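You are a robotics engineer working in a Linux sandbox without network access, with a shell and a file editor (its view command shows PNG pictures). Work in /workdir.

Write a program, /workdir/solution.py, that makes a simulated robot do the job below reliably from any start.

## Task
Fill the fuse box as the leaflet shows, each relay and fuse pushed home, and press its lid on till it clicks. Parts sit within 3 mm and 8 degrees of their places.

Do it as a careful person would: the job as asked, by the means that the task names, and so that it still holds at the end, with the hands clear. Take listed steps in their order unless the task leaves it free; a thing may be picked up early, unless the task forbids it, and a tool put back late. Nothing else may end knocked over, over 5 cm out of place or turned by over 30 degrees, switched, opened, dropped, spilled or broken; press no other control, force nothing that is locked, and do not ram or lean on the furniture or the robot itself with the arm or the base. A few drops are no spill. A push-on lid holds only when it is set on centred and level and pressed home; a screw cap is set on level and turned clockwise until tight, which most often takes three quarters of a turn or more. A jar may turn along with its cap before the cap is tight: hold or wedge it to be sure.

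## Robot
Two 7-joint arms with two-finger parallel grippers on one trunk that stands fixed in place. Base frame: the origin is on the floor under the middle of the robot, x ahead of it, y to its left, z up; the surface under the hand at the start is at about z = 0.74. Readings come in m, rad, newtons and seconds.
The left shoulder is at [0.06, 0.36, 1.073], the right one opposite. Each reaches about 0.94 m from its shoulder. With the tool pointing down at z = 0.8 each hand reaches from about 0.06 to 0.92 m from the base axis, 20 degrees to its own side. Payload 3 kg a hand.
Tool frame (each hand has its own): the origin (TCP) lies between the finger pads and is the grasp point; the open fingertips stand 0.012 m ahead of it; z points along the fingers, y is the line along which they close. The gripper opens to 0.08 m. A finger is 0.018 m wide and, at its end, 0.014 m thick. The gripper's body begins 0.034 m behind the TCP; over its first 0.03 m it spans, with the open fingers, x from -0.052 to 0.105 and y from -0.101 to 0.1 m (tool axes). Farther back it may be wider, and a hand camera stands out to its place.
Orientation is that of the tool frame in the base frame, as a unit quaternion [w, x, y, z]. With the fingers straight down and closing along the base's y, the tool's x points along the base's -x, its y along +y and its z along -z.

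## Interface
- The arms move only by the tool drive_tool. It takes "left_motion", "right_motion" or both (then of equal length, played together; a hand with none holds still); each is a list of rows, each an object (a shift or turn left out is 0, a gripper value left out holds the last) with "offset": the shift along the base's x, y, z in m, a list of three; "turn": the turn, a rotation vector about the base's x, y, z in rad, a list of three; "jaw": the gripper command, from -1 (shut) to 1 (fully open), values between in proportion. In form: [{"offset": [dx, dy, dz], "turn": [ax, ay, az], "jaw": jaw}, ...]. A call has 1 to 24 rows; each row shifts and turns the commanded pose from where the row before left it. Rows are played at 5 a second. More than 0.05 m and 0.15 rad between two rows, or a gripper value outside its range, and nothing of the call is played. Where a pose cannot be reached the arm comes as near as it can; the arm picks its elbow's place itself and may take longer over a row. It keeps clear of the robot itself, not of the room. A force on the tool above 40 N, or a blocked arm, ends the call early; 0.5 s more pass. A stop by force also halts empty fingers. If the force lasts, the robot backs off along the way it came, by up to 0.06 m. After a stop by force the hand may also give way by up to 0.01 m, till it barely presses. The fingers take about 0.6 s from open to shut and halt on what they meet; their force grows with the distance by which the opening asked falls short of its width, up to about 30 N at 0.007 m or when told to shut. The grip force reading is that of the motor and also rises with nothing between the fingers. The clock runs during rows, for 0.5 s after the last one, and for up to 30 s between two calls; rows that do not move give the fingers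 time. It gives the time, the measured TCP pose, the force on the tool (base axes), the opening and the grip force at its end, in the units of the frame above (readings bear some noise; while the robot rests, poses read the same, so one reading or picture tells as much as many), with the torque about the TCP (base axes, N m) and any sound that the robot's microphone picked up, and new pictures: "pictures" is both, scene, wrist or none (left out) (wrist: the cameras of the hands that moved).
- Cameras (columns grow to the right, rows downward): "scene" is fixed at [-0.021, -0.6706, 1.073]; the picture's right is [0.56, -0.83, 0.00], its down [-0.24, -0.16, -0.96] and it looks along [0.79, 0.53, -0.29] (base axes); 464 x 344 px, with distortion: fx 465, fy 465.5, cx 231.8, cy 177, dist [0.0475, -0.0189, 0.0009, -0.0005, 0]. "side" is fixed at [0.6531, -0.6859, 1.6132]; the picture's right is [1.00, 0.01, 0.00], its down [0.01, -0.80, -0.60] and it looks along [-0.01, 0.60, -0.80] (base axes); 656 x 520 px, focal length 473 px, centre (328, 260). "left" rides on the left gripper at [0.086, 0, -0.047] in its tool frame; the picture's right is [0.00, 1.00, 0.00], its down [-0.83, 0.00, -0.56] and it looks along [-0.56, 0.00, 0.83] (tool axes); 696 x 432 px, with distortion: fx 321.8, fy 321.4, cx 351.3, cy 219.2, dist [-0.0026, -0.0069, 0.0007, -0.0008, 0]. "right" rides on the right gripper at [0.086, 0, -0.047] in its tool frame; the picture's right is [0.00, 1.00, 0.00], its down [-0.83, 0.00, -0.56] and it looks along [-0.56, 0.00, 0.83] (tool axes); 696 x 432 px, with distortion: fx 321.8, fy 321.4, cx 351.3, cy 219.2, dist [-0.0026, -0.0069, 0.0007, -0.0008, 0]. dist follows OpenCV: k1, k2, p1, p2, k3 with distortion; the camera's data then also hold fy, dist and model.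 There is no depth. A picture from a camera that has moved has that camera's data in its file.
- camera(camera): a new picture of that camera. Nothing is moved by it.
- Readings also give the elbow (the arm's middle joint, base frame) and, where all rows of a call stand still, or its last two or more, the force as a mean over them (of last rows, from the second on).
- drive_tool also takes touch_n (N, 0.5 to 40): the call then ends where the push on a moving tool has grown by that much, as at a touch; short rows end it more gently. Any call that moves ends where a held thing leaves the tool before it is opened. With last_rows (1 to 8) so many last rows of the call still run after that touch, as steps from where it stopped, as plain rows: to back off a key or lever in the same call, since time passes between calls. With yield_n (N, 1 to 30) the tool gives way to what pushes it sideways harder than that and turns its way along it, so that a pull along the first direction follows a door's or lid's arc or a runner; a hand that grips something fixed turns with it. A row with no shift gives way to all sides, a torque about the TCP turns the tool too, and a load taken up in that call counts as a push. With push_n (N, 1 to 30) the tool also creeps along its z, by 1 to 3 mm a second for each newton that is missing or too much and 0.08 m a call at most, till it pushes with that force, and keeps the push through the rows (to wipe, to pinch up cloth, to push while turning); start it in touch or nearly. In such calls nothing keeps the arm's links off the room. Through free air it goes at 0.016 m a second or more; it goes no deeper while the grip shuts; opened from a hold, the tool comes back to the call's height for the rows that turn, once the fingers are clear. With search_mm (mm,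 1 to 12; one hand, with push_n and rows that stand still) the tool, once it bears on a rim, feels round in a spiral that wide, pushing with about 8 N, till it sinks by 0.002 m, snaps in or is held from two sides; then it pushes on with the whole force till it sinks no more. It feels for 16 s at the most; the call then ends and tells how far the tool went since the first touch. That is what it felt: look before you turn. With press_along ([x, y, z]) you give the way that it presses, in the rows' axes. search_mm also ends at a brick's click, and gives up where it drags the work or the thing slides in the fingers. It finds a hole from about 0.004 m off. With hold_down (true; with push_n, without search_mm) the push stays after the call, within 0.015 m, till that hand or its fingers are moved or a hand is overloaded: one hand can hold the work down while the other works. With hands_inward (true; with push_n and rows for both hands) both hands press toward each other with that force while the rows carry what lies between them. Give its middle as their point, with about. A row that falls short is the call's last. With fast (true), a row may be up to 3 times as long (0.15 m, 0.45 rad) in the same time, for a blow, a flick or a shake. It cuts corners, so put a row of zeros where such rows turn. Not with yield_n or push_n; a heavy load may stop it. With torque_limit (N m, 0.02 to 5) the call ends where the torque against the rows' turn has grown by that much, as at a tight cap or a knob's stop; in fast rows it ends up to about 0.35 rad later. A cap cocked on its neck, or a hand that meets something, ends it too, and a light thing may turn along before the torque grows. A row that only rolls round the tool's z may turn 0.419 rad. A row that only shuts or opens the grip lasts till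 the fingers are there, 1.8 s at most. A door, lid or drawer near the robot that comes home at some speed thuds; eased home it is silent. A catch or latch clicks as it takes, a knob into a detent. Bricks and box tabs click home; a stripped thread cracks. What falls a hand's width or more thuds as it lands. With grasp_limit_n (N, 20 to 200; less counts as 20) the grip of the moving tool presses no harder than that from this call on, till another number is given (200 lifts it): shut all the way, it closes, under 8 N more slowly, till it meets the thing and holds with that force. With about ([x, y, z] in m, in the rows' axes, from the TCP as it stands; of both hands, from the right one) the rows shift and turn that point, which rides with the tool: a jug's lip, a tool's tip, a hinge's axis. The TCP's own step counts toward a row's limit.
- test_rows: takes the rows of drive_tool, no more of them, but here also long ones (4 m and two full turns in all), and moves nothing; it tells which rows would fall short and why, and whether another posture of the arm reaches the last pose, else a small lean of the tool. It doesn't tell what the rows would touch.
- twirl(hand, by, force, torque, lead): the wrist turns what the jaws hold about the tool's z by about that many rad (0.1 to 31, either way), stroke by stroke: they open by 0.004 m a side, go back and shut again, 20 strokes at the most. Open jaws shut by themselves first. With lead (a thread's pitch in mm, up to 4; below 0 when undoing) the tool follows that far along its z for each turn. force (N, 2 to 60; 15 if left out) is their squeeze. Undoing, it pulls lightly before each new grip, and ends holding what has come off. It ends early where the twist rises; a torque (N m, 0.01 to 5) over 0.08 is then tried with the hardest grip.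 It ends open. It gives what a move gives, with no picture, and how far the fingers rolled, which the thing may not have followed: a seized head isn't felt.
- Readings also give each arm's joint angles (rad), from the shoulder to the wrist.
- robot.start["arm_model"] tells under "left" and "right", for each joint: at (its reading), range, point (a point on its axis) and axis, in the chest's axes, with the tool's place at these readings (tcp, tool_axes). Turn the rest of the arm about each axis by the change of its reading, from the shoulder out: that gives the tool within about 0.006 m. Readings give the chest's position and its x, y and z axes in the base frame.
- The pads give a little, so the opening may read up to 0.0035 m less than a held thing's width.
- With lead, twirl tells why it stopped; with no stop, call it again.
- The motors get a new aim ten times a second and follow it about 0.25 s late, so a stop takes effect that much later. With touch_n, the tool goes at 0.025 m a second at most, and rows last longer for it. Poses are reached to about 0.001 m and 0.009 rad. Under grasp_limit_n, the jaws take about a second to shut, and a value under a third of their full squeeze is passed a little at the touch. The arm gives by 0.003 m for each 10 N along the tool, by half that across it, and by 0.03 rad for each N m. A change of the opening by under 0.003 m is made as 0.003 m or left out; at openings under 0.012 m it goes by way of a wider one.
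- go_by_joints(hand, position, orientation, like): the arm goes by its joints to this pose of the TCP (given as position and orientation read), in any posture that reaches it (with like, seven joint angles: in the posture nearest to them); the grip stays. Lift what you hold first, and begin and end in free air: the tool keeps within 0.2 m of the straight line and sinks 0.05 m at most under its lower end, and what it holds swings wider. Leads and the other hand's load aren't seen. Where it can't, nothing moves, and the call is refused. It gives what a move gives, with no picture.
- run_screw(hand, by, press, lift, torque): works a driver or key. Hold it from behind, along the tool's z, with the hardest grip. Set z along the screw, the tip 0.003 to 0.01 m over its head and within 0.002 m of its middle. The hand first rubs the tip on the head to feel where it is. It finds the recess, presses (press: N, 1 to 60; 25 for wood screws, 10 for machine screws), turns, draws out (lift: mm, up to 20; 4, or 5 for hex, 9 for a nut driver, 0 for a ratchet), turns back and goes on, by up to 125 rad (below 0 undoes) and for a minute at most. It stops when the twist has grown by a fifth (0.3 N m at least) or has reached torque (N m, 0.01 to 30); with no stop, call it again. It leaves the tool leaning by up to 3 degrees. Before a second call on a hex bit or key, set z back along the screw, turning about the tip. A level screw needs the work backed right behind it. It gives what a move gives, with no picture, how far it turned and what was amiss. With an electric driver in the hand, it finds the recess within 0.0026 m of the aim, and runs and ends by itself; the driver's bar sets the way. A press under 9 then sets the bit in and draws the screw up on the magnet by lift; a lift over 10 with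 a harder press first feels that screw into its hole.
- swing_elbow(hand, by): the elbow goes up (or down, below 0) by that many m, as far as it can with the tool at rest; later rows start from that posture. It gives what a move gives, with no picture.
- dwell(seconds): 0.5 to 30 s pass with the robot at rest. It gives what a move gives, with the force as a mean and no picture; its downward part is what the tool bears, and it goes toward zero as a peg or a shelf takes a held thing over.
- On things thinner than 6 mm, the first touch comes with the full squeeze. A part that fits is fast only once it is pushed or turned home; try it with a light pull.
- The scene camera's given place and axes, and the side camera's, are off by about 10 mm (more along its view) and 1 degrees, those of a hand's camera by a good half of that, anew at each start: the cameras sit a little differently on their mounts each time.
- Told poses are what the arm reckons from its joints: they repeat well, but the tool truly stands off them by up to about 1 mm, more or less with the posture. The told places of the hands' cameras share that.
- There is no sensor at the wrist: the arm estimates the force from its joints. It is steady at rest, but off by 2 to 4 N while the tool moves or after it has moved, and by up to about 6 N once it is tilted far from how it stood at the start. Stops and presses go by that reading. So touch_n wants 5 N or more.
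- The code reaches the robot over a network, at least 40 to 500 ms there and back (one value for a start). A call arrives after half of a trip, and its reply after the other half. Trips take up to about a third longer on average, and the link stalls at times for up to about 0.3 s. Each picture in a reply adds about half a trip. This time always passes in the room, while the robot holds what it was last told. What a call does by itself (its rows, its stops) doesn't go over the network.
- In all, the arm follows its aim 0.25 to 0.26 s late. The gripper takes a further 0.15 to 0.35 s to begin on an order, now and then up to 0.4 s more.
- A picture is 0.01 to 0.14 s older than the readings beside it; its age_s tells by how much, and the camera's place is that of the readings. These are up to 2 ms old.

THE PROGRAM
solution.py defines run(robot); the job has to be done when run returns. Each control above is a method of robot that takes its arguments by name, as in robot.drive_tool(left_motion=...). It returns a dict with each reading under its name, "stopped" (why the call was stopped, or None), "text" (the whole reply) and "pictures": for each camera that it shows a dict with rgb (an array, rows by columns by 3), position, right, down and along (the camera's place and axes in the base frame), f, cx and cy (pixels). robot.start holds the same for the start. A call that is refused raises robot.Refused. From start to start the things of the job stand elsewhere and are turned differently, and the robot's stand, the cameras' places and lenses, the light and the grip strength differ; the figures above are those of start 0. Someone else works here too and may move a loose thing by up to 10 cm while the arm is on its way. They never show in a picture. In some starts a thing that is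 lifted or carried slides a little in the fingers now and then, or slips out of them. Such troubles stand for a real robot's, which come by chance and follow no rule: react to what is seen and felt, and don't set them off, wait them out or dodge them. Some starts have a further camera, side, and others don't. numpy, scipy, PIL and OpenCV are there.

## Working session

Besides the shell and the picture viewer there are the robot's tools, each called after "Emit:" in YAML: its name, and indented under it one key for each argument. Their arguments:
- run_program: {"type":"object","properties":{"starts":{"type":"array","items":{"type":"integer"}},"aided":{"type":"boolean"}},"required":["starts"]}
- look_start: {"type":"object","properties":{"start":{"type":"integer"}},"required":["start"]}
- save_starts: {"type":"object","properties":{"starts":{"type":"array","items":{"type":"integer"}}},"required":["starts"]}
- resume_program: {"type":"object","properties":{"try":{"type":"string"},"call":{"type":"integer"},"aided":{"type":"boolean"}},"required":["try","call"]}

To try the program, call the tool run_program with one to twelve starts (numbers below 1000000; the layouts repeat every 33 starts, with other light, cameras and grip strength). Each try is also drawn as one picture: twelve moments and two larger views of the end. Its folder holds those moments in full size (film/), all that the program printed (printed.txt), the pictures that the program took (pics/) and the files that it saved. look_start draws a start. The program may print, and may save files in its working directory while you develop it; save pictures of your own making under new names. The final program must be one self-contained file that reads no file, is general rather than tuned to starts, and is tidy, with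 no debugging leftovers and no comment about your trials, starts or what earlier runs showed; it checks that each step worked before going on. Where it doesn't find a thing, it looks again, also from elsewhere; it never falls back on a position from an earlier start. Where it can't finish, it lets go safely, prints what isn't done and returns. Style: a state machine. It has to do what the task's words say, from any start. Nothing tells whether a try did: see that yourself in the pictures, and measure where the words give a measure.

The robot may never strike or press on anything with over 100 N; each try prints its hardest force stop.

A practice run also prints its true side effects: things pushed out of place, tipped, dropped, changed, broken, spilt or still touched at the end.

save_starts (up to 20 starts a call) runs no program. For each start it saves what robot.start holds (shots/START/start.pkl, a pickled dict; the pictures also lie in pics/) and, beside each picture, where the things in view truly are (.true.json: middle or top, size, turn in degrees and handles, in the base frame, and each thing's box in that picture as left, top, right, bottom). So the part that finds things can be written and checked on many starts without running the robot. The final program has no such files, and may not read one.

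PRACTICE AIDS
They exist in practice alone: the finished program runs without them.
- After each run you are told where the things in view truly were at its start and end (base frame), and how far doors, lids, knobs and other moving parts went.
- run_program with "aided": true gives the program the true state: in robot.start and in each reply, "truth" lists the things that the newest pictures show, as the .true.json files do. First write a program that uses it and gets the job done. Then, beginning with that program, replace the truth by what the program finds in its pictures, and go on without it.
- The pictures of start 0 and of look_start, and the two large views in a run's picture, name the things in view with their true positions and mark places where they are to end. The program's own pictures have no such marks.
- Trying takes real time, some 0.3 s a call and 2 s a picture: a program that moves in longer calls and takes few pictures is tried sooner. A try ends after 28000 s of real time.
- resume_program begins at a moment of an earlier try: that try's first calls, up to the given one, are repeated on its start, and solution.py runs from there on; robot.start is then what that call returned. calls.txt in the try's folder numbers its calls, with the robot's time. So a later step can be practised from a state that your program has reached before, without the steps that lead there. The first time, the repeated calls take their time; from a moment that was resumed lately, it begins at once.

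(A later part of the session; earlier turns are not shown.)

```bash
cd /workdir && cat src/e_find.py src/f_arms.py
```

```text
# -------------------------------------------------------- finding the parts

@dataclass(eq=False)
class Part:
    kind: Kind
    colour: str
    pose: Pose
    score: float
    views: list = field(default_factory=list)   # pictures that show it where it lies now
    awkward: bool = False                       # whether it has to be moved before the box fills up
    just_found: bool = False

    @property
    def middle(self):
        return self.pose.of(self.kind.middle)

    @property
    def bulk(self):
        return self.kind.bulk.at(self.pose)

    def suits(self, socket):
        return self.kind is socket.kind and self.colour == socket.colour


def housing_shade(kind, pose, sights):
    """Hue, saturation and brightness of the face of a housing that points up most."""
    axis = np.abs(pose.R[2]).argmax()
    face = np.array(list(itertools.product(np.linspace(-0.38, 0.38, 5), repeat=3)))
    face[:, axis] = 0.5 * np.sign(pose.R[2, axis])
    points = pose.of(kind.middle + np.unique(face, axis=0) * kind.size)
    return shade(np.median(np.vstack([sample(view.colour, view.project(points)) for view, _ in sights]), 0))


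def colour_of(kind, pose, sights):
    hue, _, light = housing_shade(kind, pose, sights)
    if kind is SQUARE:
        return "black" if light < 95 else "grey"
    return min({s.colour for s in SOCKETS if s.kind is kind}, key=lambda c: abs(wrap(hue - HUES[c][0], 360)))


def fit_part(kind, colour, place, views, bench, screen, stances, anchor=None, level=0.0):
    """The best explanation as one kind of part of what lies at a place, on something that is about
    level above the mat. The anchor is the point of the part that is taken to be there; the middle
    of its housing if left out."""
    sights = clearest(views, screen, place, 3)
    shape, colours = kind.shape, kind.colours(colour)
    uneven = (PLATES + HOLDERS).at(bench)
    tilted = level > 0 or uneven.distances(place).min() < 32 * MM
    spreads = [(2, 2, 2.5, 8, 8, 8), (1.5, 1.5, 1.5, 5, 5, 5)] if tilted else [(2, 2, 0.7, 0, 0, 8)]
    if level > 0:
        spreads.insert(0, (3, 3, 5, 14, 14, 10))
    best = Part(kind, colour, Pose(place), 0.0)
    for stance in stances if sights else ():
        resting = kind.resting(stance)
        if anchor is not None:
            resting = resting.moved(-resting.of(anchor) * (1, 1, 0))
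        ground = vec(*place[:2], bench.p[2] + (level or 3 * MM * tilted))
        for _, pose in sweep(shape, colours, resting, ground, sights, 9 * MM, np.arange(0, 360, 15) * DEG)[:3]:
            for spread in spreads:
                pose = align(shape, colours, pose, sights, Pose(pose.of(kind.middle)), mm_and_degrees(spread))
            score = agreement(shape, colours, pose, sights)[0] - (0 if stance in kind.stances else 0.05)
            solid = kind.bulk[:1] if level else kind.bulk
            sunk = -solid.at(pose).gaps(uneven + (MAT + BOX).at(bench)).min()
            score -= 0.05 * max(sunk / MM - 3, 0)
            if not tilted:
                pose = pose.moved(EZ * (bench.p[2] + resting.p[2] - pose.p[2]))
            if score > best.score:
                best = Part(kind, colour_of(kind, pose, sights), pose, score, [view for view, _ in sights])
    return best


def find_again(part, view, bench, screen):
    """A better fit of a part with the help of a close view, or None if it is not there any more."""
    kind, sights = part.kind, [with_hand(view, screen)]
    colours = kind.colours(part.colour)
    pose = align(kind.shape, colours, part.pose, sights, Pose(part.middle), mm_and_degrees((1.5, 1.5, 1, 3, 3, 5)))
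    unmoved = (agreement(kind.shape, colours, pose, sights)[0] > 0.55
               and np.linalg.norm(pose.of(kind.middle) - part.middle) < 3 * MM)
    level = part.bulk.corners()[..., 2].min() - bench.p[2]
    for stances, least in (([stance_of(part.pose)], 0.7), (STANCES, 0.55)):
        seen = fit_part(kind, part.colour, part.middle, [view] + (part.views if unmoved else []), bench, screen,
                        stances, level=level if level > 10 * MM else 0.0)
        if seen.score > least and seen.colour == part.colour:
            return seen
    return None


def between_pads(kind, held):
    """A part's pose in the hand once the closing fingers have turned and centred it."""
    across = np.abs(held.R[1]).argmax()
    axis = np.cross(held.R[:, across] * np.sign(held.R[1, across]), EY)
    axes = rot(unit(axis) * math.asin(min(np.linalg.norm(axis), 1))) @ held.R
    middle = kind.middle - EZ * kind.contact_mm * MM / 2 * (across == 2)
    return Pose(held.of(middle) * (1, 0, 1) - axes @ middle, axes)


def width_between_pads(kind, held):
    return np.abs(held.R[1]) @ kind.size


def as_felt(kind, held, opening):
    """The pose in the hand, given a quarter turn if the opening shows that the other sides are gripped."""
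    turned = held @ flat_pose(0, 0, 0, 90 * DEG)
    misfits = [abs(width_between_pads(kind, pose) - PAD_GIVE - opening) for pose in (held, turned)]
    return turned if misfits[1] < min(misfits[0] - 0.1 * MM, 1.5 * MM) else held


def fit_held(part, held, view, spread):
    """The pose in the hand that a picture shows, and how well it shows it."""
    shape, colours = part.kind.shape, part.kind.colours(part.colour)
    sights = [(view, fingers(view.opening + 1.5 * MM).at(view.tool))]
    frame = Pose((view.tool @ held).of(part.kind.middle), view.tool.R)
    pose = align(shape, colours, view.tool @ held, sights, frame, mm_and_degrees(spread))
    return view.tool.inv() @ pose, agreement(shape, colours, pose, sights)[0]


def fit_offered(part, expected, view, giver, opening):
    """The pose of a part in the other hand, from a picture that looks onto its head.
    It is centred between that hand's fingers, so only their depth on it is in doubt."""
    shape, colours = part.kind.shape, part.kind.colours(part.colour)
    sights = [(view, (fingers(opening) + PALM).at(giver) + fingers(view.opening).at(view.tool))]
    frame = Pose(expected.of(part.kind.middle), giver.R)
    pose = align(shape, colours, expected, sights, frame, mm_and_degrees((0.4, 0.3, 2, 0.5, 0.5, 0.5)))
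    log('offer score %.2f' % agreement(shape, colours, pose, sights)[0])  #dev
    return pose if agreement(shape, colours, pose, sights)[0] > 0.4 else expected


def candidates(views, bench, screen, xs, ys, wanted, any_stance, level):
    """Fits of the wanted sockets' parts to whatever has their colours in a stretch of the bench."""
    found = []
    for kind in KINDS:
        colours = sorted({"dull" if kind is SQUARE else s.colour for s in wanted if s.kind is kind})
        if not colours:
            continue
        height = kind.size.min() / 2 + 3 * MM
        grid = level_grid(bench, xs, ys, level + height, 2.5 * MM)
        votes = vote(views, screen, grid, colours + ["brass"] * (kind is SQUARE))
        if level:
            level_topped = screen[np.abs(screen.axes[:, 2]).max(1) > 0.99]
            borne = np.array([level_topped.distances(row - EZ * height).min(1) < 8 * MM for row in grid])
            votes = {colour: values * borne for colour, values in votes.items()}
        seeds = [(colour, place, None) for colour in colours
                 for place in peaks(votes[colour], grid, kind.size.max() * 0.8, 0.3, 3 if level else 7)]
        if kind is SQUARE:
            seeds += [("dull", place, -EZ * 6 * MM)
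                      for place in peaks(votes["brass"], grid, 16 * MM, 0.12, 4 if level else 12)]
        stances = STANCES if any_stance else kind.stances
        found += [fit_part(kind, colour, place, views, bench, screen, stances, anchor, level)
                  for colour, place, anchor in seeds]
    return found


def relays_on_deck(views, bench, screen):
    """A square relay hardly stands out from the deck, but it gives itself away by hiding the printed outlines."""
    deck = bench @ Pose(EZ * DECK_HEIGHT)
    points, tangents = outline_points(SOCKETS, 10)
    points, tangents = deck.of(points), tangents @ deck.R.T
    free = screen.distances(points + EZ * 8 * MM).min(1) > 4 * MM
    grid = level_grid(deck, (-0.075, 0.075), (-0.12, 0.12), 18 * MM, 2.5 * MM)
    hidden, due = np.zeros(grid.shape[:2]), np.full(grid.shape[:2], 3.0)
    for view, around in clearest(views, screen, deck.p + EZ * 0.04, 3):
        shown = free & view.inside(view.project(points), 6) & (around.first_hit(view.pose.p, points + EZ * MM) > 1)
        missing = ~find_lines(view, points, tangents, 1.5)[2]
        crossings = points + (view.pose.p - points) * 18 * MM / (view.pose.p[2] - deck.p[2])
        near = np.linalg.norm(grid[:, :, None] - crossings[shown], axis=-1) < 14 * MM
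        hidden, due = hidden + near @ missing[shown].astype(float), due + near.sum(-1)
    fits = [fit_part(SQUARE, "dull", place, views, bench, screen, STANCES, level=DECK_HEIGHT)
            for place in peaks(hidden / due, grid, 14 * MM, 0.45, 1)]
    return [replace(part, score=part.score + 0.2) for part in fits]


def lacking(sockets, parts):
    """The sockets that are left over when each part is given to one that it suits."""
    sockets = list(sockets)
    for part in parts:
        suited = [socket for socket in sockets if part.suits(socket)]
        if suited:
            sockets.remove(suited[0])
    return sockets


def find_parts(views, bench, screen, xs, ys, sockets, known):
    """Parts for those sockets that none of the known parts is for. What is found is masked for
    the next search, which brings out close neighbours. The last one also looks on top of things."""
    parts = []
    for least, any_stance, levels in ((0.66, False, [0]), (0.66, True, [0]), (0.55, True, [0, 19, 35, 50, 62, 74])):
        wanted = lacking(sockets, known + parts)
        if not wanted:
            break
        taken = Blocks.join(part.bulk for part in known + parts)
        found = [part for level in levels
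                 for part in candidates(views, bench, screen + taken, xs, ys, wanted, any_stance, level * MM)]
        if any(levels) and any(socket.kind is SQUARE for socket in wanted):
            found += relays_on_deck(views, bench, screen + taken)
        for part in sorted(found, key=lambda part: -part.score):
            if (part.score > least and part.bulk.gaps(taken).min() > -3 * MM
                    and screen.distances(part.middle).min() > 0):
                taken += part.bulk
                if any(part.suits(socket) for socket in lacking(sockets, known + parts)):
                    parts.append(part)
    return parts


def find_leaflet(views, bench, screen):
    """The middle of the leaflet's lower edge, or None."""
    grid = level_grid(bench, (0.1, 0.42), (-0.5, 0.65), 0, 4 * MM)
    votes = vote(views, screen, grid, ("pale", "mat"))
    score, pose = best_placement(votes["pale"] - votes["mat"], grid, Blocks.from_mm((0, 16, -210, 210, -1, 1)),
                                 Blocks.from_mm((-16, 6, -250, 250, -1, 1)), np.arange(-30, 30.1, 1.5) * DEG)
    return pose if score > 0.7 else None


def rough_lid(views, bench, screen):
    """The lid's place on the mat to about a centimetre, or None."""
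    grid = level_grid(bench, (-0.35, 0.46), (-0.62, 0.62), 20 * MM, 5 * MM)
    votes = vote(views, screen, grid, ("smoke", "mat"))
    footprint = LID.blocks[:1].at(Pose(-EZ * 20 * MM))
    score, pose = best_placement(votes["smoke"] - votes["mat"], grid, footprint, footprint.grown(25 * MM),
                                 np.arange(-90, 90, 4) * DEG)
    return pose.moved(-EZ * 20 * MM) if score > 0.5 else None


def fit_lid(pose, views, screen, spreads):
    """The lid's pose near a given one, and how well the pictures show it there."""
    sights, colours = clearest(views, screen, pose.of(EZ * LID_TOP), 4), ["smoke"] * len(LID.blocks)
    for spread in spreads:
        pose = align(LID, colours, pose, sights, Pose(pose.of(EZ * LID_TOP)), mm_and_degrees(spread))
    return pose, agreement(LID, colours, pose, sights)[0]


def lid_still_at(pose, view):
    """Whether a close view shows the lid's handle where it was."""
    sights = [with_hand(view, NO_BLOCKS)]
    seen = align(HANDLE, ["dark"], pose, sights, Pose(pose.of(EZ * LID_TOP)), mm_and_degrees((3, 3, 0.3, 0, 0, 2)))
    log('lid near', agreement(HANDLE, ["dark"], seen, sights)[0], (seen.p - pose.p) / MM, (seen.yaw - pose.yaw) / DEG)  #dev
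    return agreement(HANDLE, ["dark"], seen, sights)[0] > 0.4 and np.linalg.norm(seen.p - pose.p) < 5.5 * MM


def find_lid(views, bench, screen, fallen_at=None):
    """The lid's pose, or None. Where it has fallen, it may lie askew on top of other things."""
    fits = [(None, 0.36)]
    rough = rough_lid(views, bench, screen + PLATES.at(bench))
    if rough:
        fits.append(fit_lid(rough, views, screen, ((8, 8, 1, 0, 0, 4), (3, 3, 0.3, 0, 0, 2))))
    if fallen_at:
        random = np.random.default_rng(0)
        for height in np.tile((LID_SEAT, LID_SEAT + 9 * MM, 20 * MM, 60 * MM, 75 * MM), 6):
            guess = flat_pose(*fallen_at.p[:2], bench.p[2] + height, fallen_at.yaw)
            guess = guess.nudged(random.standard_normal(6) * mm_and_degrees((10, 10, 0, 6, 6, 3)))
            fits.append(fit_lid(guess, views, screen, ((12, 12, 8, 7, 7, 5), (5, 5, 4, 3, 3, 2), (2, 2, 2, 1, 1, 1))))
    return max(fits, key=lambda fit: fit[1])[0]


# --------------------------------------------------------------- the arms

SHOULDER = {hand: vec(0.06, 0.36 * SIDE[hand], 1.073) for hand in HANDS}
FULL_OPENING = 0.08
EASY_POSTURE = [-0.4, -0.35, -0.2, 2.7, -0.1, 0.8, -0.9]


def arm_state(hand, pose):
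    """Distance from shoulder to wrist, and the last joint's angle, at a tool pose."""
    away = pose.into(SHOULDER[hand]) + EZ * 0.207
    stretch = math.hypot(math.hypot(away[0], away[1]) - 0.088, away[2])
    roll = wrap(SIDE[hand] * math.atan2(away[1], away[0]) + 45 * DEG) - 45 * DEG
    return stretch, roll


def in_reach(hand, pose, slack=0.0):
    """Each millimetre of slack in the stretch also keeps the last joint 0.01 rad off its stops."""
    stretch, roll = arm_state(hand, pose)
    return 0.28 < stretch < 0.705 - slack and abs(roll + 46 * DEG) < 149 * DEG - 10 * slack


def lean_and_yaw(hand, pose):
    """A tool's axes as a lean from straight down and a yaw inside the wrist's range."""
    axis = np.cross(-EZ, pose.R[:, 2])
    lean = unit(axis) * math.atan2(np.linalg.norm(axis), -pose.R[2, 2])
    yaw = Pose(R=rot(-lean) @ pose.R @ pointing_down().T).yaw
    away = pose.p - SHOULDER[hand]
    middle = math.atan2(away[1], away[0]) - SIDE[hand] * 45 * DEG
    return lean, middle + wrap(yaw - middle)


def glide(hand, start, end, step=0.045, turn=0.135):
    """Poses from start (left out) to end, never turning through the wrist's stop."""
    (lean0, yaw0), (lean1, yaw1) = lean_and_yaw(hand, start), lean_and_yaw(hand, end)
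    if np.linalg.norm(rotvec_of(end.R @ start.R.T)) < 20 * DEG:
        yaw1 = yaw0 + wrap(yaw1 - yaw0)
    lean0, lean1 = rot(-EZ * yaw0) @ lean0, rot(-EZ * yaw1) @ lean1
    swing = math.hypot(np.linalg.norm(lean1 - lean0), yaw1 - yaw0) * 1.05
    count = max(1, math.ceil(max(np.linalg.norm(end.p - start.p) / step, swing / turn)))
    while True:
        poses = [Pose(start.p + (end.p - start.p) * t,
                      rot(EZ * (yaw0 + (yaw1 - yaw0) * t)) @ rot(lean0 + (lean1 - lean0) * t) @ pointing_down())
                 for t in np.arange(1, count + 1) / count]
        if all(np.linalg.norm(rotvec_of(b.R @ a.R.T)) < 0.148 for a, b in zip([start] + poses, poses)):
            return poses
        count += 1


class Interrupted(Exception):
    """A move through free air did not get to its end."""


class FellShort(Interrupted):
    """The end of a move was out of reach."""


class Arms:
    """The robot's controls, in the frame that the calibrated cameras measure in."""

    def __init__(self, robot):
        self.robot, self.reading = robot, robot.start
        self.mounting = {hand: (TOLD_MOUNT, TOLD_MOUNT, np.zeros(3)) for hand in HANDS}
        self.bias = {hand: np.zeros(3) for hand in HANDS}
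        self.ordered = {hand: self.told(hand) for hand in HANDS}
        self.clicks = 0

    def told(self, hand):
        w, x, y, z = self.reading[hand + "_orientation"]
        return Pose(self.reading[hand + "_position"], Rotation.from_quat([x, y, z, w]).as_matrix())

    def pose(self, hand):
        return self.told(hand).moved(self.bias[hand])

    def aim(self, hand):
        return self.ordered[hand].moved(self.bias[hand])

    def opening(self, hand):
        return self.reading[hand + "_gripper_width"]

    def force(self, hand):
        return np.array(self.reading[hand + "_force"], float)

    def look(self, hand):
        picture = self.robot.camera(camera=hand)["pictures"][hand]
        view = View(picture, hand, self.opening(hand)).place(*self.mounting[hand])
        self.bias[hand] = view.tool.p - self.told(hand).p
        return view

    def play(self, motions, **options):
        self.reading = self.robot.drive_tool(**{hand + "_motion": rows for hand, rows in motions.items()}, **options)
        heard = str(self.reading.get("heard", ""))
        self.clicks += "snap" in heard or "click" in heard
        return self.reading["stopped"]

    def follow(self, paths, opening=None, step=0.045, **options):
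        """Leads each hand through its list of poses. Returns why it stopped early, if it did."""
        motions = {}
        for hand, path in paths.items():
            stops = [self.aim(hand)] + path
            poses = stops[:1] + [pose for a, b in zip(stops, stops[1:]) for pose in glide(hand, a, b, step)]
            motions[hand] = [{"offset": (b.p - a.p).tolist(), "turn": rotvec_of(b.R @ a.R.T).tolist()}
                             for a, b in zip(poses, poses[1:])]
            if opening is not None:
                motions[hand][0]["jaw"] = jaw_command(opening)
        length = max(len(rows) for rows in motions.values())
        motions = {hand: rows + [{}] * (length - len(rows)) for hand, rows in motions.items()}
        stopped = None
        for first in range(0, length, 24):
            stopped = stopped or self.play({h: rows[first:first + 24] for h, rows in motions.items()}, **options)
        for hand, path in paths.items():
            there = self.is_at(hand, path[-1]) and not stopped and "push_n" not in options
            self.ordered[hand] = path[-1].moved(-self.bias[hand]) if there else self.told(hand)
        return stopped

    def is_at(self, hand, pose):
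        return np.linalg.norm(self.pose(hand).p - pose.p) < 25 * MM

    def go(self, hand, *path, **options):
        stopped = self.follow({hand: list(path)}, **options)
        if stopped:
            raise Interrupted(stopped)
        if not self.is_at(hand, path[-1]):
            raise FellShort

    def rise(self, hand, height, **options):
        self.go(hand, self.aim(hand).moved(EZ * height), **options)

    def settle(self, hand, goal, point=EZ * TIP):
        """Goes to a pose, and makes up for the arm's error till a point in the hand is where it belongs."""
        self.go(hand, goal)
        for _ in range(3):
            miss = goal.of(point) - self.pose(hand).of(point)
            if np.linalg.norm(miss * (1, 1, 0.4)) < 0.6 * MM:
                break
            self.go(hand, self.aim(hand).moved(miss))

    def feel(self, hand, shift, force):
        """Moves slowly by a shift, unless the tool meets something. Tells whether it did."""
        return bool(self.follow({hand: [self.aim(hand).moved(shift)]}, step=3 * MM, touch_n=force))

    def feel_in(self, hand):
        """Feels round with the held part for the socket under it and pushes it in. Tells whether it snapped."""
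        clicks = self.clicks
        self.play({hand: [{}] * 5}, push_n=30, search_mm=5, press_along=[0, 0, -1])
        self.ordered[hand] = self.told(hand)
        return self.clicks > clicks

    def push_down(self, hand, travel):
        """Pushes on step by step till there is a click, or a firm resistance. Tells whether it clicked."""
        clicks = self.clicks
        for _ in range(math.ceil(travel / (2.5 * MM))):
            stopped = self.follow({hand: [self.aim(hand).moved(-EZ * 2.5 * MM)]}, step=1.3 * MM)
            if stopped or self.clicks > clicks or self.force(hand)[2] > 32:
                break
        self.follow({hand: [self.pose(hand)]})
        return self.clicks > clicks

    def pull_free(self, hand, weight=0.0):
        """Draws a held thing up in small steps, and tells whether it came. One that is stuck
        is put back, since the box would come along with it."""
        start = self.aim(hand)
        for _ in range(5):
            self.follow({hand: [self.aim(hand).moved(EZ * 3 * MM)]})
            if self.force(hand)[2] < -4.5 - weight:
                self.follow({hand: [start]})
                return False
        return True

    def joints(self, hand):
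        return self.reading[hand + "_joint angles"]

    def unwind(self, hand, goal):
        """Goes to a pose by the joints, which brings the elbow back up. The way has to be free."""
        goal = goal.moved(-self.bias[hand])
        x, y, z, w = Rotation.from_matrix(goal.R).as_quat().tolist()
        try:
            self.reading = self.robot.go_by_joints(hand=hand, position=goal.p.tolist(), orientation=[w, x, y, z],
                                                   like=EASY_POSTURE)
        except self.robot.Refused as refusal:  #dev
            say('REFUSED', refusal)  #dev
        except self.robot.Refused:
            return
        self.ordered[hand] = self.told(hand)
        log('unwind', hand, self.reading[hand + "_joint angles"], (self.told(hand).p - goal.p) / MM, self.reading['stopped'])  #dev
        if self.reading["stopped"]:
            raise Interrupted(self.reading["stopped"])

    def set_opening(self, hand, opening):
        self.play({hand: [{"jaw": jaw_command(opening)}]})
        return self.opening(hand)


def jaw_command(opening):
    return float(np.clip(2 * opening / FULL_OPENING - 1, -1, 1))


def aimed_at(target, axes, distance):
    """The tool pose with these axes whose camera has the target a little above its middle."""
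    sight = TOLD_MOUNT.of(vec(0, -0.09, 1) * distance)
    return Pose(target - axes @ sight, axes)


def pulled_in(hand, pose):
    """The pose, brought toward the shoulder as far as the arm's reach demands."""
    while arm_state(hand, pose)[0] > 0.68:
        pose = pose.moved(unit((SHOULDER[hand] - pose.p) * (1, 1, 0)) * 0.01)
    return pose
```

```bash
cd /workdir && cat src/g_plan.py
```

```text
# ---------------------------------------------------------------- planning

class Scene:
    """What is known to stand on the bench."""

    def __init__(self, deck):
        self.deck, self.leaflet, self.lid = deck, None, None
        self.loose, self.seated = [], {}

    @property
    def bench(self):
        return self.deck @ Pose(-EZ * DECK_HEIGHT)

    @property
    def floor(self):
        return self.deck.p[2] - DECK_HEIGHT

    def screen(self, lid=True):
        """The large things, behind which a part may be hidden."""
        blocks = (BOX + HOLDERS + CORNERS + BINS).at(self.bench)
        if self.leaflet:
            blocks += LEAFLET.at(self.leaflet)
        if self.lid and lid:
            blocks += LID.blocks.at(self.lid).grown(4 * MM)
        return Blocks.join([blocks] + [part.bulk for part in self.seated.values()])

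    def in_time_seated(self, kind):
        """What will stand on the deck by the end of the leaflet's step for a kind of part."""
        return Blocks.join(socket.kind.bulk.at(self.deck @ socket.place) for socket in SOCKETS
                           if KINDS.index(socket.kind) <= KINDS.index(kind))

    def on_deck(self, part):
        return part.middle[2] > self.deck.p[2]

    def lid_on_seat(self):
        lid = self.bench.inv() @ self.lid
        return np.all(np.abs(lid.p - EZ * LID_SEAT) < 3 * MM) and abs(wrap(lid.yaw, math.pi)) < 2 * DEG

    def parts_but(self, part):
        return Blocks.join(other.bulk for other in self.loose if other is not part)

    def obstacles(self, but=None, lid=True):
        blocks = self.screen(lid) + (MAT + PLATES + BOLTS).at(self.bench) + self.parts_but(but)
        return blocks + LEAFLET.at(self.leaflet).grown(8 * MM) if self.leaflet else blocks


@dataclass
class Grasp:
    hand: str
    pose: Pose       # of the tool
    width: float     # of the thing between the fingers
    opening: float   # of the fingers on their way in
    direct: bool     # whether the other hand can take the part over from it
    cost: float
    end: Pose = None  # of the tool, once a thing is dragged clear or the lid is on


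def upright(obstacles):
    """The obstacles without the mat."""
    return obstacles[obstacles.halves.max(1) < MAT.halves.max()]


def clearance(pose, obstacles, inner, outer=None):
    """The least gap between a hand and the obstacles; the palm is to keep a little farther off."""
    return (fingers(inner, outer) + PALM.grown(2.5 * MM)).at(pose).gaps(obstacles).min()


def reaches(hand, pose, rise=0.06, slack=0.0):
    return pose.p[1] * SIDE[hand] > -0.26 and all(in_reach(hand, pose.moved(EZ * up), slack) for up in (0, rise))


def tool_axes(closing, ahead):
    closing = unit(closing)
    ahead = unit(ahead - closing * (ahead @ closing))
    return np.array([np.cross(closing, ahead), closing, ahead]).T


def direct_poses(kind, pose):
    """Grasps from above, by the sides of the housing's foot, with the camera over the contacts."""
    up = np.abs(pose.R[2]).argmax()
    if up == 2 or abs(pose.R[2, up]) < math.cos(12 * DEG):
        return
    top = pose.R[:, up] * np.sign(pose.R[2, up])
    axes = tool_axes(np.cross(top, pose.R[:, 2]), -top)
    deepest = min(kind.size[up] - 2.2 * MM, 21 * MM)
    for less in vec(0, 1, 2) * MM:
        place = pose.of(EZ * kind.giver_mm * MM) + top * (kind.size[up] / 2 - deepest + less + TIP)
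        yield less / MM, Pose(place, axes), kind.size[1 - up], 0.0


def other_poses(kind, pose, dearest):
    """All sorts of grasps of a part, each as (cost, tool pose, width, further room it needs)."""
    size, up = kind.size, np.abs(pose.R[2]).argmax()
    top = pose.R[:, up] * np.sign(pose.R[2, up])
    for across in (axis for axis in range(3) if axis != up):
        along, middle = 3 - up - across, pose.of(kind.middle)
        width, least_bite, handicap = size[across], min(7 * MM, size[up] - 4 * MM), 0
        if across == 2:
            middle = middle - pose.R[:, 2] * kind.contact_mm * MM / 2
            width, least_bite, handicap = width + kind.contact_mm * MM, size[up] / 2 + 1.5 * MM, 4
        deepest = min(size[up] - 2.2 * MM, 21 * MM)
        bites = np.linspace(deepest, least_bite, 1 + math.ceil(max(deepest - least_bite, 0) / (2.5 * MM)))
        for sign, pitch, skew, roll, slide in itertools.product(
                (1, -1), (0, 15, -15, -30, -42, -52), range(-44, 45, 11), (0, 12, -12), (0, 0.25, -0.25)):
            cost = handicap + abs(pitch) / 12 + abs(skew) / 5 + abs(roll) / 2.5 + abs(slide) * 10
            if skew and roll or abs(skew) > 15 and slide or cost > dearest:
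                continue
            axes = rot(top * skew * DEG) @ tool_axes(sign * pose.R[:, across], -top)
            axes = axes @ rot(EY * -pitch * DEG) @ rot(EX * roll * DEG)
            sunk = TIP * math.cos(pitch * DEG) + 9 * MM * abs(math.sin(pitch * DEG))
            sunk -= width / 2 * abs(math.sin(roll * DEG))
            room = (width * (1 / math.cos(skew * DEG) - 1) + size[up] * abs(math.sin(roll * DEG))
                    + min(size[along], 19 * MM) * abs(math.tan(skew * DEG)))
            for bite in bites:
                place = middle + pose.R[:, along] * slide * size[along] + top * (size[up] / 2 - bite + sunk)
                yield cost + 4 * (deepest - bite) / deepest, Pose(place, axes), width, room


def cheapest_grasp(poses, hands, obstacles, direct):
    """The best of the grasps that a hand reaches without touching anything else, or None."""
    best = None
    for cost, pose, width, room in sorted(poses, key=lambda item: item[0]):
        if best and cost >= best.cost:
            break
        able = [hand for hand in hands if reaches(hand, pose)]
        for margin in vec(6, 4, 2.5) * MM if able else ():
            opening = min(width + room + 2 * margin, FULL_OPENING)
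            gap = clearance(pose, obstacles, width, opening)
            if gap > 1 * MM and opening > width + room + 4 * MM:
                hand = min(able, key=lambda h: arm_state(h, pose)[0])
                total = cost + (6 - margin / MM) * 0.7 + 2 * max(2 - gap / MM, 0)
                if best is None or total < best.cost:
                    best = Grasp(hand, pose, width, opening, direct, total)
                break
    return best


def inserting_axes(hand, deck):
    """The fingers close from front to back, and the camera stands on the hand's own side."""
    return pointing_down(deck.yaw - SIDE[hand] * 90 * DEG)


def givers_for(socket, deck):
    """The hands whose fellow reaches a socket."""
    place = deck.of(socket.place.p + EZ * 22 * MM)
    return [OTHER[hand] for hand in HANDS if reaches(hand, Pose(place, inserting_axes(hand, deck)), 0.07)]


def plan_pick(part, givers, obstacles, dearest):
    """A grasp from which the part can be handed over, else one by which it can be moved, else None."""
    kind, near = part.kind, obstacles[obstacles.distances(part.middle) < 0.3]
    return (cheapest_grasp(direct_poses(kind, part.pose), givers, near, True)
            or cheapest_grasp(other_poses(kind, part.pose, dearest), HANDS, near, False))


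def hand_blocks(pose, opening, load):
    return Blocks.join([fingers(opening), PALM, load]).at(pose)


def plan_route(hand, start, goal, opening, load, obstacles, deck):
    """Poses from one place in free air to another: straight if that is clear, else higher, else by the front."""
    best = (-np.inf, None)
    ends = min(hand_blocks(pose, opening, load).gaps(obstacles).min() for pose in (start, goal))
    for by_front, lift in itertools.product((False, True), (None, 0.0, 0.05, 0.12)):
        level = max(start.p[2], goal.p[2]) + (lift or 0)
        first, last = (Pose((*pose.p[:2], level), pose.R) for pose in (start, goal))
        front = vec(max(deck.p[0] - 0.12, 0.5), np.clip((start.p[1] + goal.p[1]) / 2, -0.35, 0.35), level)
        path = [first, *([Pose(front, start.R), Pose(front, goal.R)] if by_front else []), last, goal]
        path = [goal] if lift is None else path
        path = [b for a, b in zip([start] + path, path)
                if np.linalg.norm(b.p - a.p) > 0.1 * MM or not np.allclose(a.R, b.R, atol=1e-3)] or [goal]
        poses = [pose for a, b in zip([start] + path, path) for pose in glide(hand, a, b, 0.025)]
        gap = Blocks.join(hand_blocks(pose, opening, load) for pose in poses).gaps(obstacles).min()
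        gap -= 3 * max(max(arm_state(hand, pose)[0] for pose in poses) - 0.708, 0)
        if gap >= min(20 * MM, ends - 1 * MM):
            return path
        best = max(best, (gap, path), key=lambda item: item[0])
    return best[1]


def laid_on(floor, kind, pose):
    """The pose in which a part comes to rest on a level surface, on the face that is nearest to lying flat."""
    up = np.abs(pose.R[2]).argmax()
    axis = np.cross(pose.R[:, up] * np.sign(pose.R[2, up]), EZ)
    axes = rot(unit(axis) * math.asin(min(np.linalg.norm(axis), 1))) @ pose.R
    level = Pose(pose.of(kind.middle) - axes @ kind.middle, axes)
    return level.moved(EZ * (floor - kind.bulk.at(level).corners()[..., 2].min()))


def plan_put_down(hand, tool, part, held, opening, givers, scene):
    """A tool pose that lays a held part on a free spot from which a giver can take it directly.
    A part that is held upright is leant over, so that it tips onto its side."""
    kind, standing = part.kind, upright(scene.obstacles(part))
    axes = laid_on(0, kind, tool @ held).R
    grip = Pose(R=pointing_down(0, -55 * DEG) if abs(axes[2, 2]) > 0.5 else axes @ held.R.T)
    lowest = min(kind.bulk.at(grip @ held).corners()[..., 2].min(),
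                 hand_blocks(grip, opening, NO_BLOCKS).corners()[..., 2].min() - 1 * MM)
    options, yaw = [], lean_and_yaw(hand, tool)[1]
    for x, y, turn in itertools.product(np.arange(-0.27, -0.13, 0.025), np.arange(-0.3, 0.31, 0.03), range(0, 360, 20)):
        pose = flat_pose(scene.deck.p[0] + x, y, scene.floor - lowest, turn * DEG) @ grip
        if reaches(hand, pose):
            cost = np.linalg.norm(pose.p - tool.p) + 0.04 * abs(lean_and_yaw(hand, pose)[1] - yaw) + 1.5 * abs(x + 0.2)
            options.append((cost + (not well_placed(hand, pose)), pose))
    options = [pose for _, pose in sorted(options, key=lambda item: item[0])]
    for room, pose in itertools.product((30 * MM, 15 * MM, 5 * MM), options):
        laid = laid_on(scene.floor, kind, pose @ held)
        if standing.distances(laid.of(kind.middle)).min() < room + 20 * MM:
            continue
        picks = [pick for _, pick, _, _ in direct_poses(kind, laid)][:1]
        if (all(any(reaches(giver, pick) and well_placed(giver, pick) for giver in givers)
                and clearance(pick, standing, 0.045) > room / 3 for pick in picks)
                and clearance(pose, standing, opening) > room / 3):
            return pose
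    return max(options, key=lambda pose: clearance(pose, standing, opening))


def well_placed(hand, pose):
    """Whether the wrist is well away from its stops and from the trunk."""
    stretch, roll = arm_state(hand, pose)
    return 0.3 < stretch < 0.68 and -165 * DEG < roll < 70 * DEG and pose.of(-EZ * 0.2)[0] > 0.28


def plan_handover(giver, kind, held, deck):
    """Poses of the giver and the taker, and the part's pose in the taker's hand; None if they would touch."""
    taker, side = OTHER[giver], SIDE[giver]
    place = vec(max(deck.p[0] - 0.16, 0.46), 0.05 * side, deck.p[2] + 0.06)
    offer = Pose(place, rot(-EX * side * 45 * DEG) @ pointing_down(-side * 90 * DEG))
    giving = (fingers(width_between_pads(kind, held)) + PALM).at(offer)
    options = []
    for higher, choice in itertools.product((0, 1.5, 3, 4.5), kind.equals(held)):
        grip = Pose(EZ * (kind.taker_mm + higher) * MM, tool_axes(EX, -EZ))
        take = offer @ choice @ grip
        gap = (fingers(kind.size[0], kind.size[0] + 8 * MM) + PALM).at(take).gaps(giving).min()
        if gap > 0.5 * MM and well_placed(taker, take) and take.R[2, 2] < -0.4:
            cost = higher + 2 * abs(choice.R[1, 0]) + abs(arm_state(taker, take)[1] + 30 * DEG)
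            options.append((cost, (offer, take, grip.inv())))
    return min(options, key=lambda item: item[0])[1] if options else None


def presses(spot, obstacles):
    """Ways to rest the shut fingertips, or one tip of the open hand, on a spot; the plainest first."""
    choices = itertools.product((0, 1, -1), range(-54, 37, 9), (0, 10, -10, 20, -20), range(0, 360, 10))
    for cost, finger, pitch, roll, yaw in sorted((3 * abs(c[0]) + abs(c[1]) / 12 + abs(c[2]) / 5, *c) for c in choices):
        axes, opening = pointing_down(yaw * DEG, pitch * DEG) @ rot(EX * roll * DEG), FULL_OPENING * abs(finger)
        aside = finger * (opening / 2 + 7 * MM) + np.sign(roll) * (7 if finger else 14) * MM
        pose = Pose(spot - axes @ vec(9 * MM * np.sign(pitch), aside, TIP), axes)
        able = [hand for hand in HANDS if reaches(hand, pose, slack=0.005)]
        if able and clearance(pose, obstacles, opening) > 1.5 * MM:
            yield from (Grasp(hand, pose, 0, opening, False, 20 + cost) for hand in able)


def plan_drag(blocks, moves, obstacles, eased):
    """How a fingertip, pressed on a thing, draws it to where it can be grasped; or None.
    The moves are (spot, shift, turn), the best first; eased tells whether a motion is of use."""
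    standing, ways = upright(obstacles), {}
    now = min(blocks.gaps(standing).min(), 2 * MM)
    for rub, (spot, shift, turn) in itertools.product((1 * MM, 5 * MM), moves):
        steps = [flat_pose(*spot + shift * t, turn * t) @ Pose(-spot) for t in np.linspace(1, 0, 8, endpoint=False)]
        if any(blocks.at(step).gaps(standing).min() < now - rub for step in steps) or not eased(steps[0]):
            continue
        if tuple(spot) not in ways:
            ways[tuple(spot)] = list(itertools.islice(presses(spot, obstacles + blocks.at(Pose(-EZ * 4 * MM))), 150))
        for way in ways[tuple(spot)]:
            flat = way.opening == 0 and way.pose.R[2, 2] < -0.98
            if (flat or not turn) and all(reaches(way.hand, step @ way.pose, slack=0.005) and
                                          clearance(step @ way.pose, obstacles, way.opening) > 1.5 * MM for step in steps):
                return replace(way, end=steps[0] @ way.pose)
    return None


def plan_part_drag(part, obstacles, floor):
    kind, near = part.kind, obstacles[obstacles.distances(part.middle) < 0.5]
    roomy = near.grown(vec(3, 3, 0) * MM)
    up = np.abs(part.pose.R[2]).argmax()
    spot = part.middle + part.pose.R[:, up] * np.sign(part.pose.R[2, up]) * kind.size[up] / 2
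    moves = [(spot, rot(EZ * heading * DEG)[:, 0] * far, turn * DEG) for far, turn, heading in itertools.product(
        (0.02, 0.04, 0.065, 0.095, 0.13, 0.18), (0, 40, -40), range(0, 360, 15)) if heading % 30 == 0 or not turn]

    def eased(motion):
        moved = replace(part, pose=laid_on(floor, kind, motion @ part.pose))
        return moved.bulk.gaps(upright(near)).min() > 6 * MM and plan_pick(moved, HANDS, roomy, dearest=5)

    def way_home(move):
        return min(np.linalg.norm(spot + move[1] - SHOULDER[hand]) for hand in HANDS)

    onward = sorted((move for move in moves if not move[2] and np.linalg.norm(move[1]) < 0.1), key=way_home)
    return plan_drag(part.bulk, moves, near, eased) or plan_drag(part.bulk, onward, near, lambda motion: True)


def handle_grips():
    """Grasps of the lid's handle in the lid's frame, the plainest first. Leaning the hand, taking the
    handle near one end, or taking it by its two ends are all ways to reach farther."""
    choices = [(abs(pitch) + abs(aside) + 45 * (turn % 180 == 0), turn, pitch, aside) for turn, pitch, aside
               in itertools.product(range(0, 360, 90), range(-36, 25, 4), (0, 12, -12, 23, -23))
               if turn % 180 or not aside]
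    for _, turn, pitch, aside in sorted(choices):
        sunk = TIP * math.cos(pitch * DEG) + 9 * MM * abs(math.sin(pitch * DEG))
        yield Pose((0, aside * MM, LID_TOP + 3 * MM + sunk), pointing_down(turn * DEG, pitch * DEG))


HANDLE_GRIPS = list(handle_grips())


def plan_lid_grasp(lid, scene, slack):
    """A grasp of the lid's handle, which ends at the tool pose that seats the lid on the box; or None."""
    obstacles = scene.obstacles(lid=False)
    for grip, hand in itertools.product(HANDLE_GRIPS, HANDS):
        take, width = lid @ grip, 2 * np.abs(grip.R[:, 1]) @ LID.blocks.halves[1]
        opening = min(width + 20 * MM, FULL_OPENING)
        if (reaches(hand, take, 0.1, slack)
                and clearance(take, obstacles + LID.blocks[:1].at(lid), width, opening) > 2 * MM):
            for give in (scene.bench @ flat_pose(0, 0, LID_SEAT, turn) @ grip for turn in (0, math.pi)):
                if reaches(hand, give, 0.07, slack) and clearance(give, obstacles, width, opening) > 5 * MM:
                    return Grasp(hand, take, width, opening, True, 0, give)
    return None


def plan_lid_drag(scene, eased, toward):
    """A drag of the lid, from near its edge and straight away from its middle, to the pose nearest to a point
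    that eased accepts. The lid lags behind the fingertip, so a little less of the way has to do as well."""
    lid, moves = scene.lid, []
    for far, heading in itertools.product(np.arange(0.03, 0.15, 0.01), range(0, 360, 15)):
        way = rot(EZ * heading * DEG)[:, 0]
        inset = np.min((LID.blocks.halves[0, :2] - 22 * MM) / np.maximum(np.abs(way[:2]), 1e-6))
        moves.append((lid.of(way * inset + EZ * LID_TOP), lid.R @ way * far, 0))
    moves.sort(key=lambda move: np.linalg.norm(lid.p + move[1] - toward))
    return plan_drag(LID.blocks.at(lid), moves, scene.obstacles(lid=False),
                     lambda motion: eased((motion @ lid).moved(-unit(motion.p) * 12 * MM)) and eased(motion @ lid))


def plan_lid_fetch(scene):
    """A grasp of the lid well within reach, else a drag toward the robot, else any grasp; or None."""
    shoulder = min(SHOULDER.values(), key=lambda point: np.linalg.norm(scene.lid.p - point))
    nearer = np.linalg.norm(scene.lid.p - shoulder) - 0.02
    return (plan_lid_grasp(scene.lid, scene, 0.02)
            or plan_lid_drag(scene, lambda lid: np.linalg.norm(lid.p - shoulder) < nearer, shoulder)
            or plan_lid_grasp(scene.lid, scene, 0.0)
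            or plan_lid_drag(scene, lambda lid: plan_lid_grasp(lid, scene, 0.005), scene.lid.p))
```

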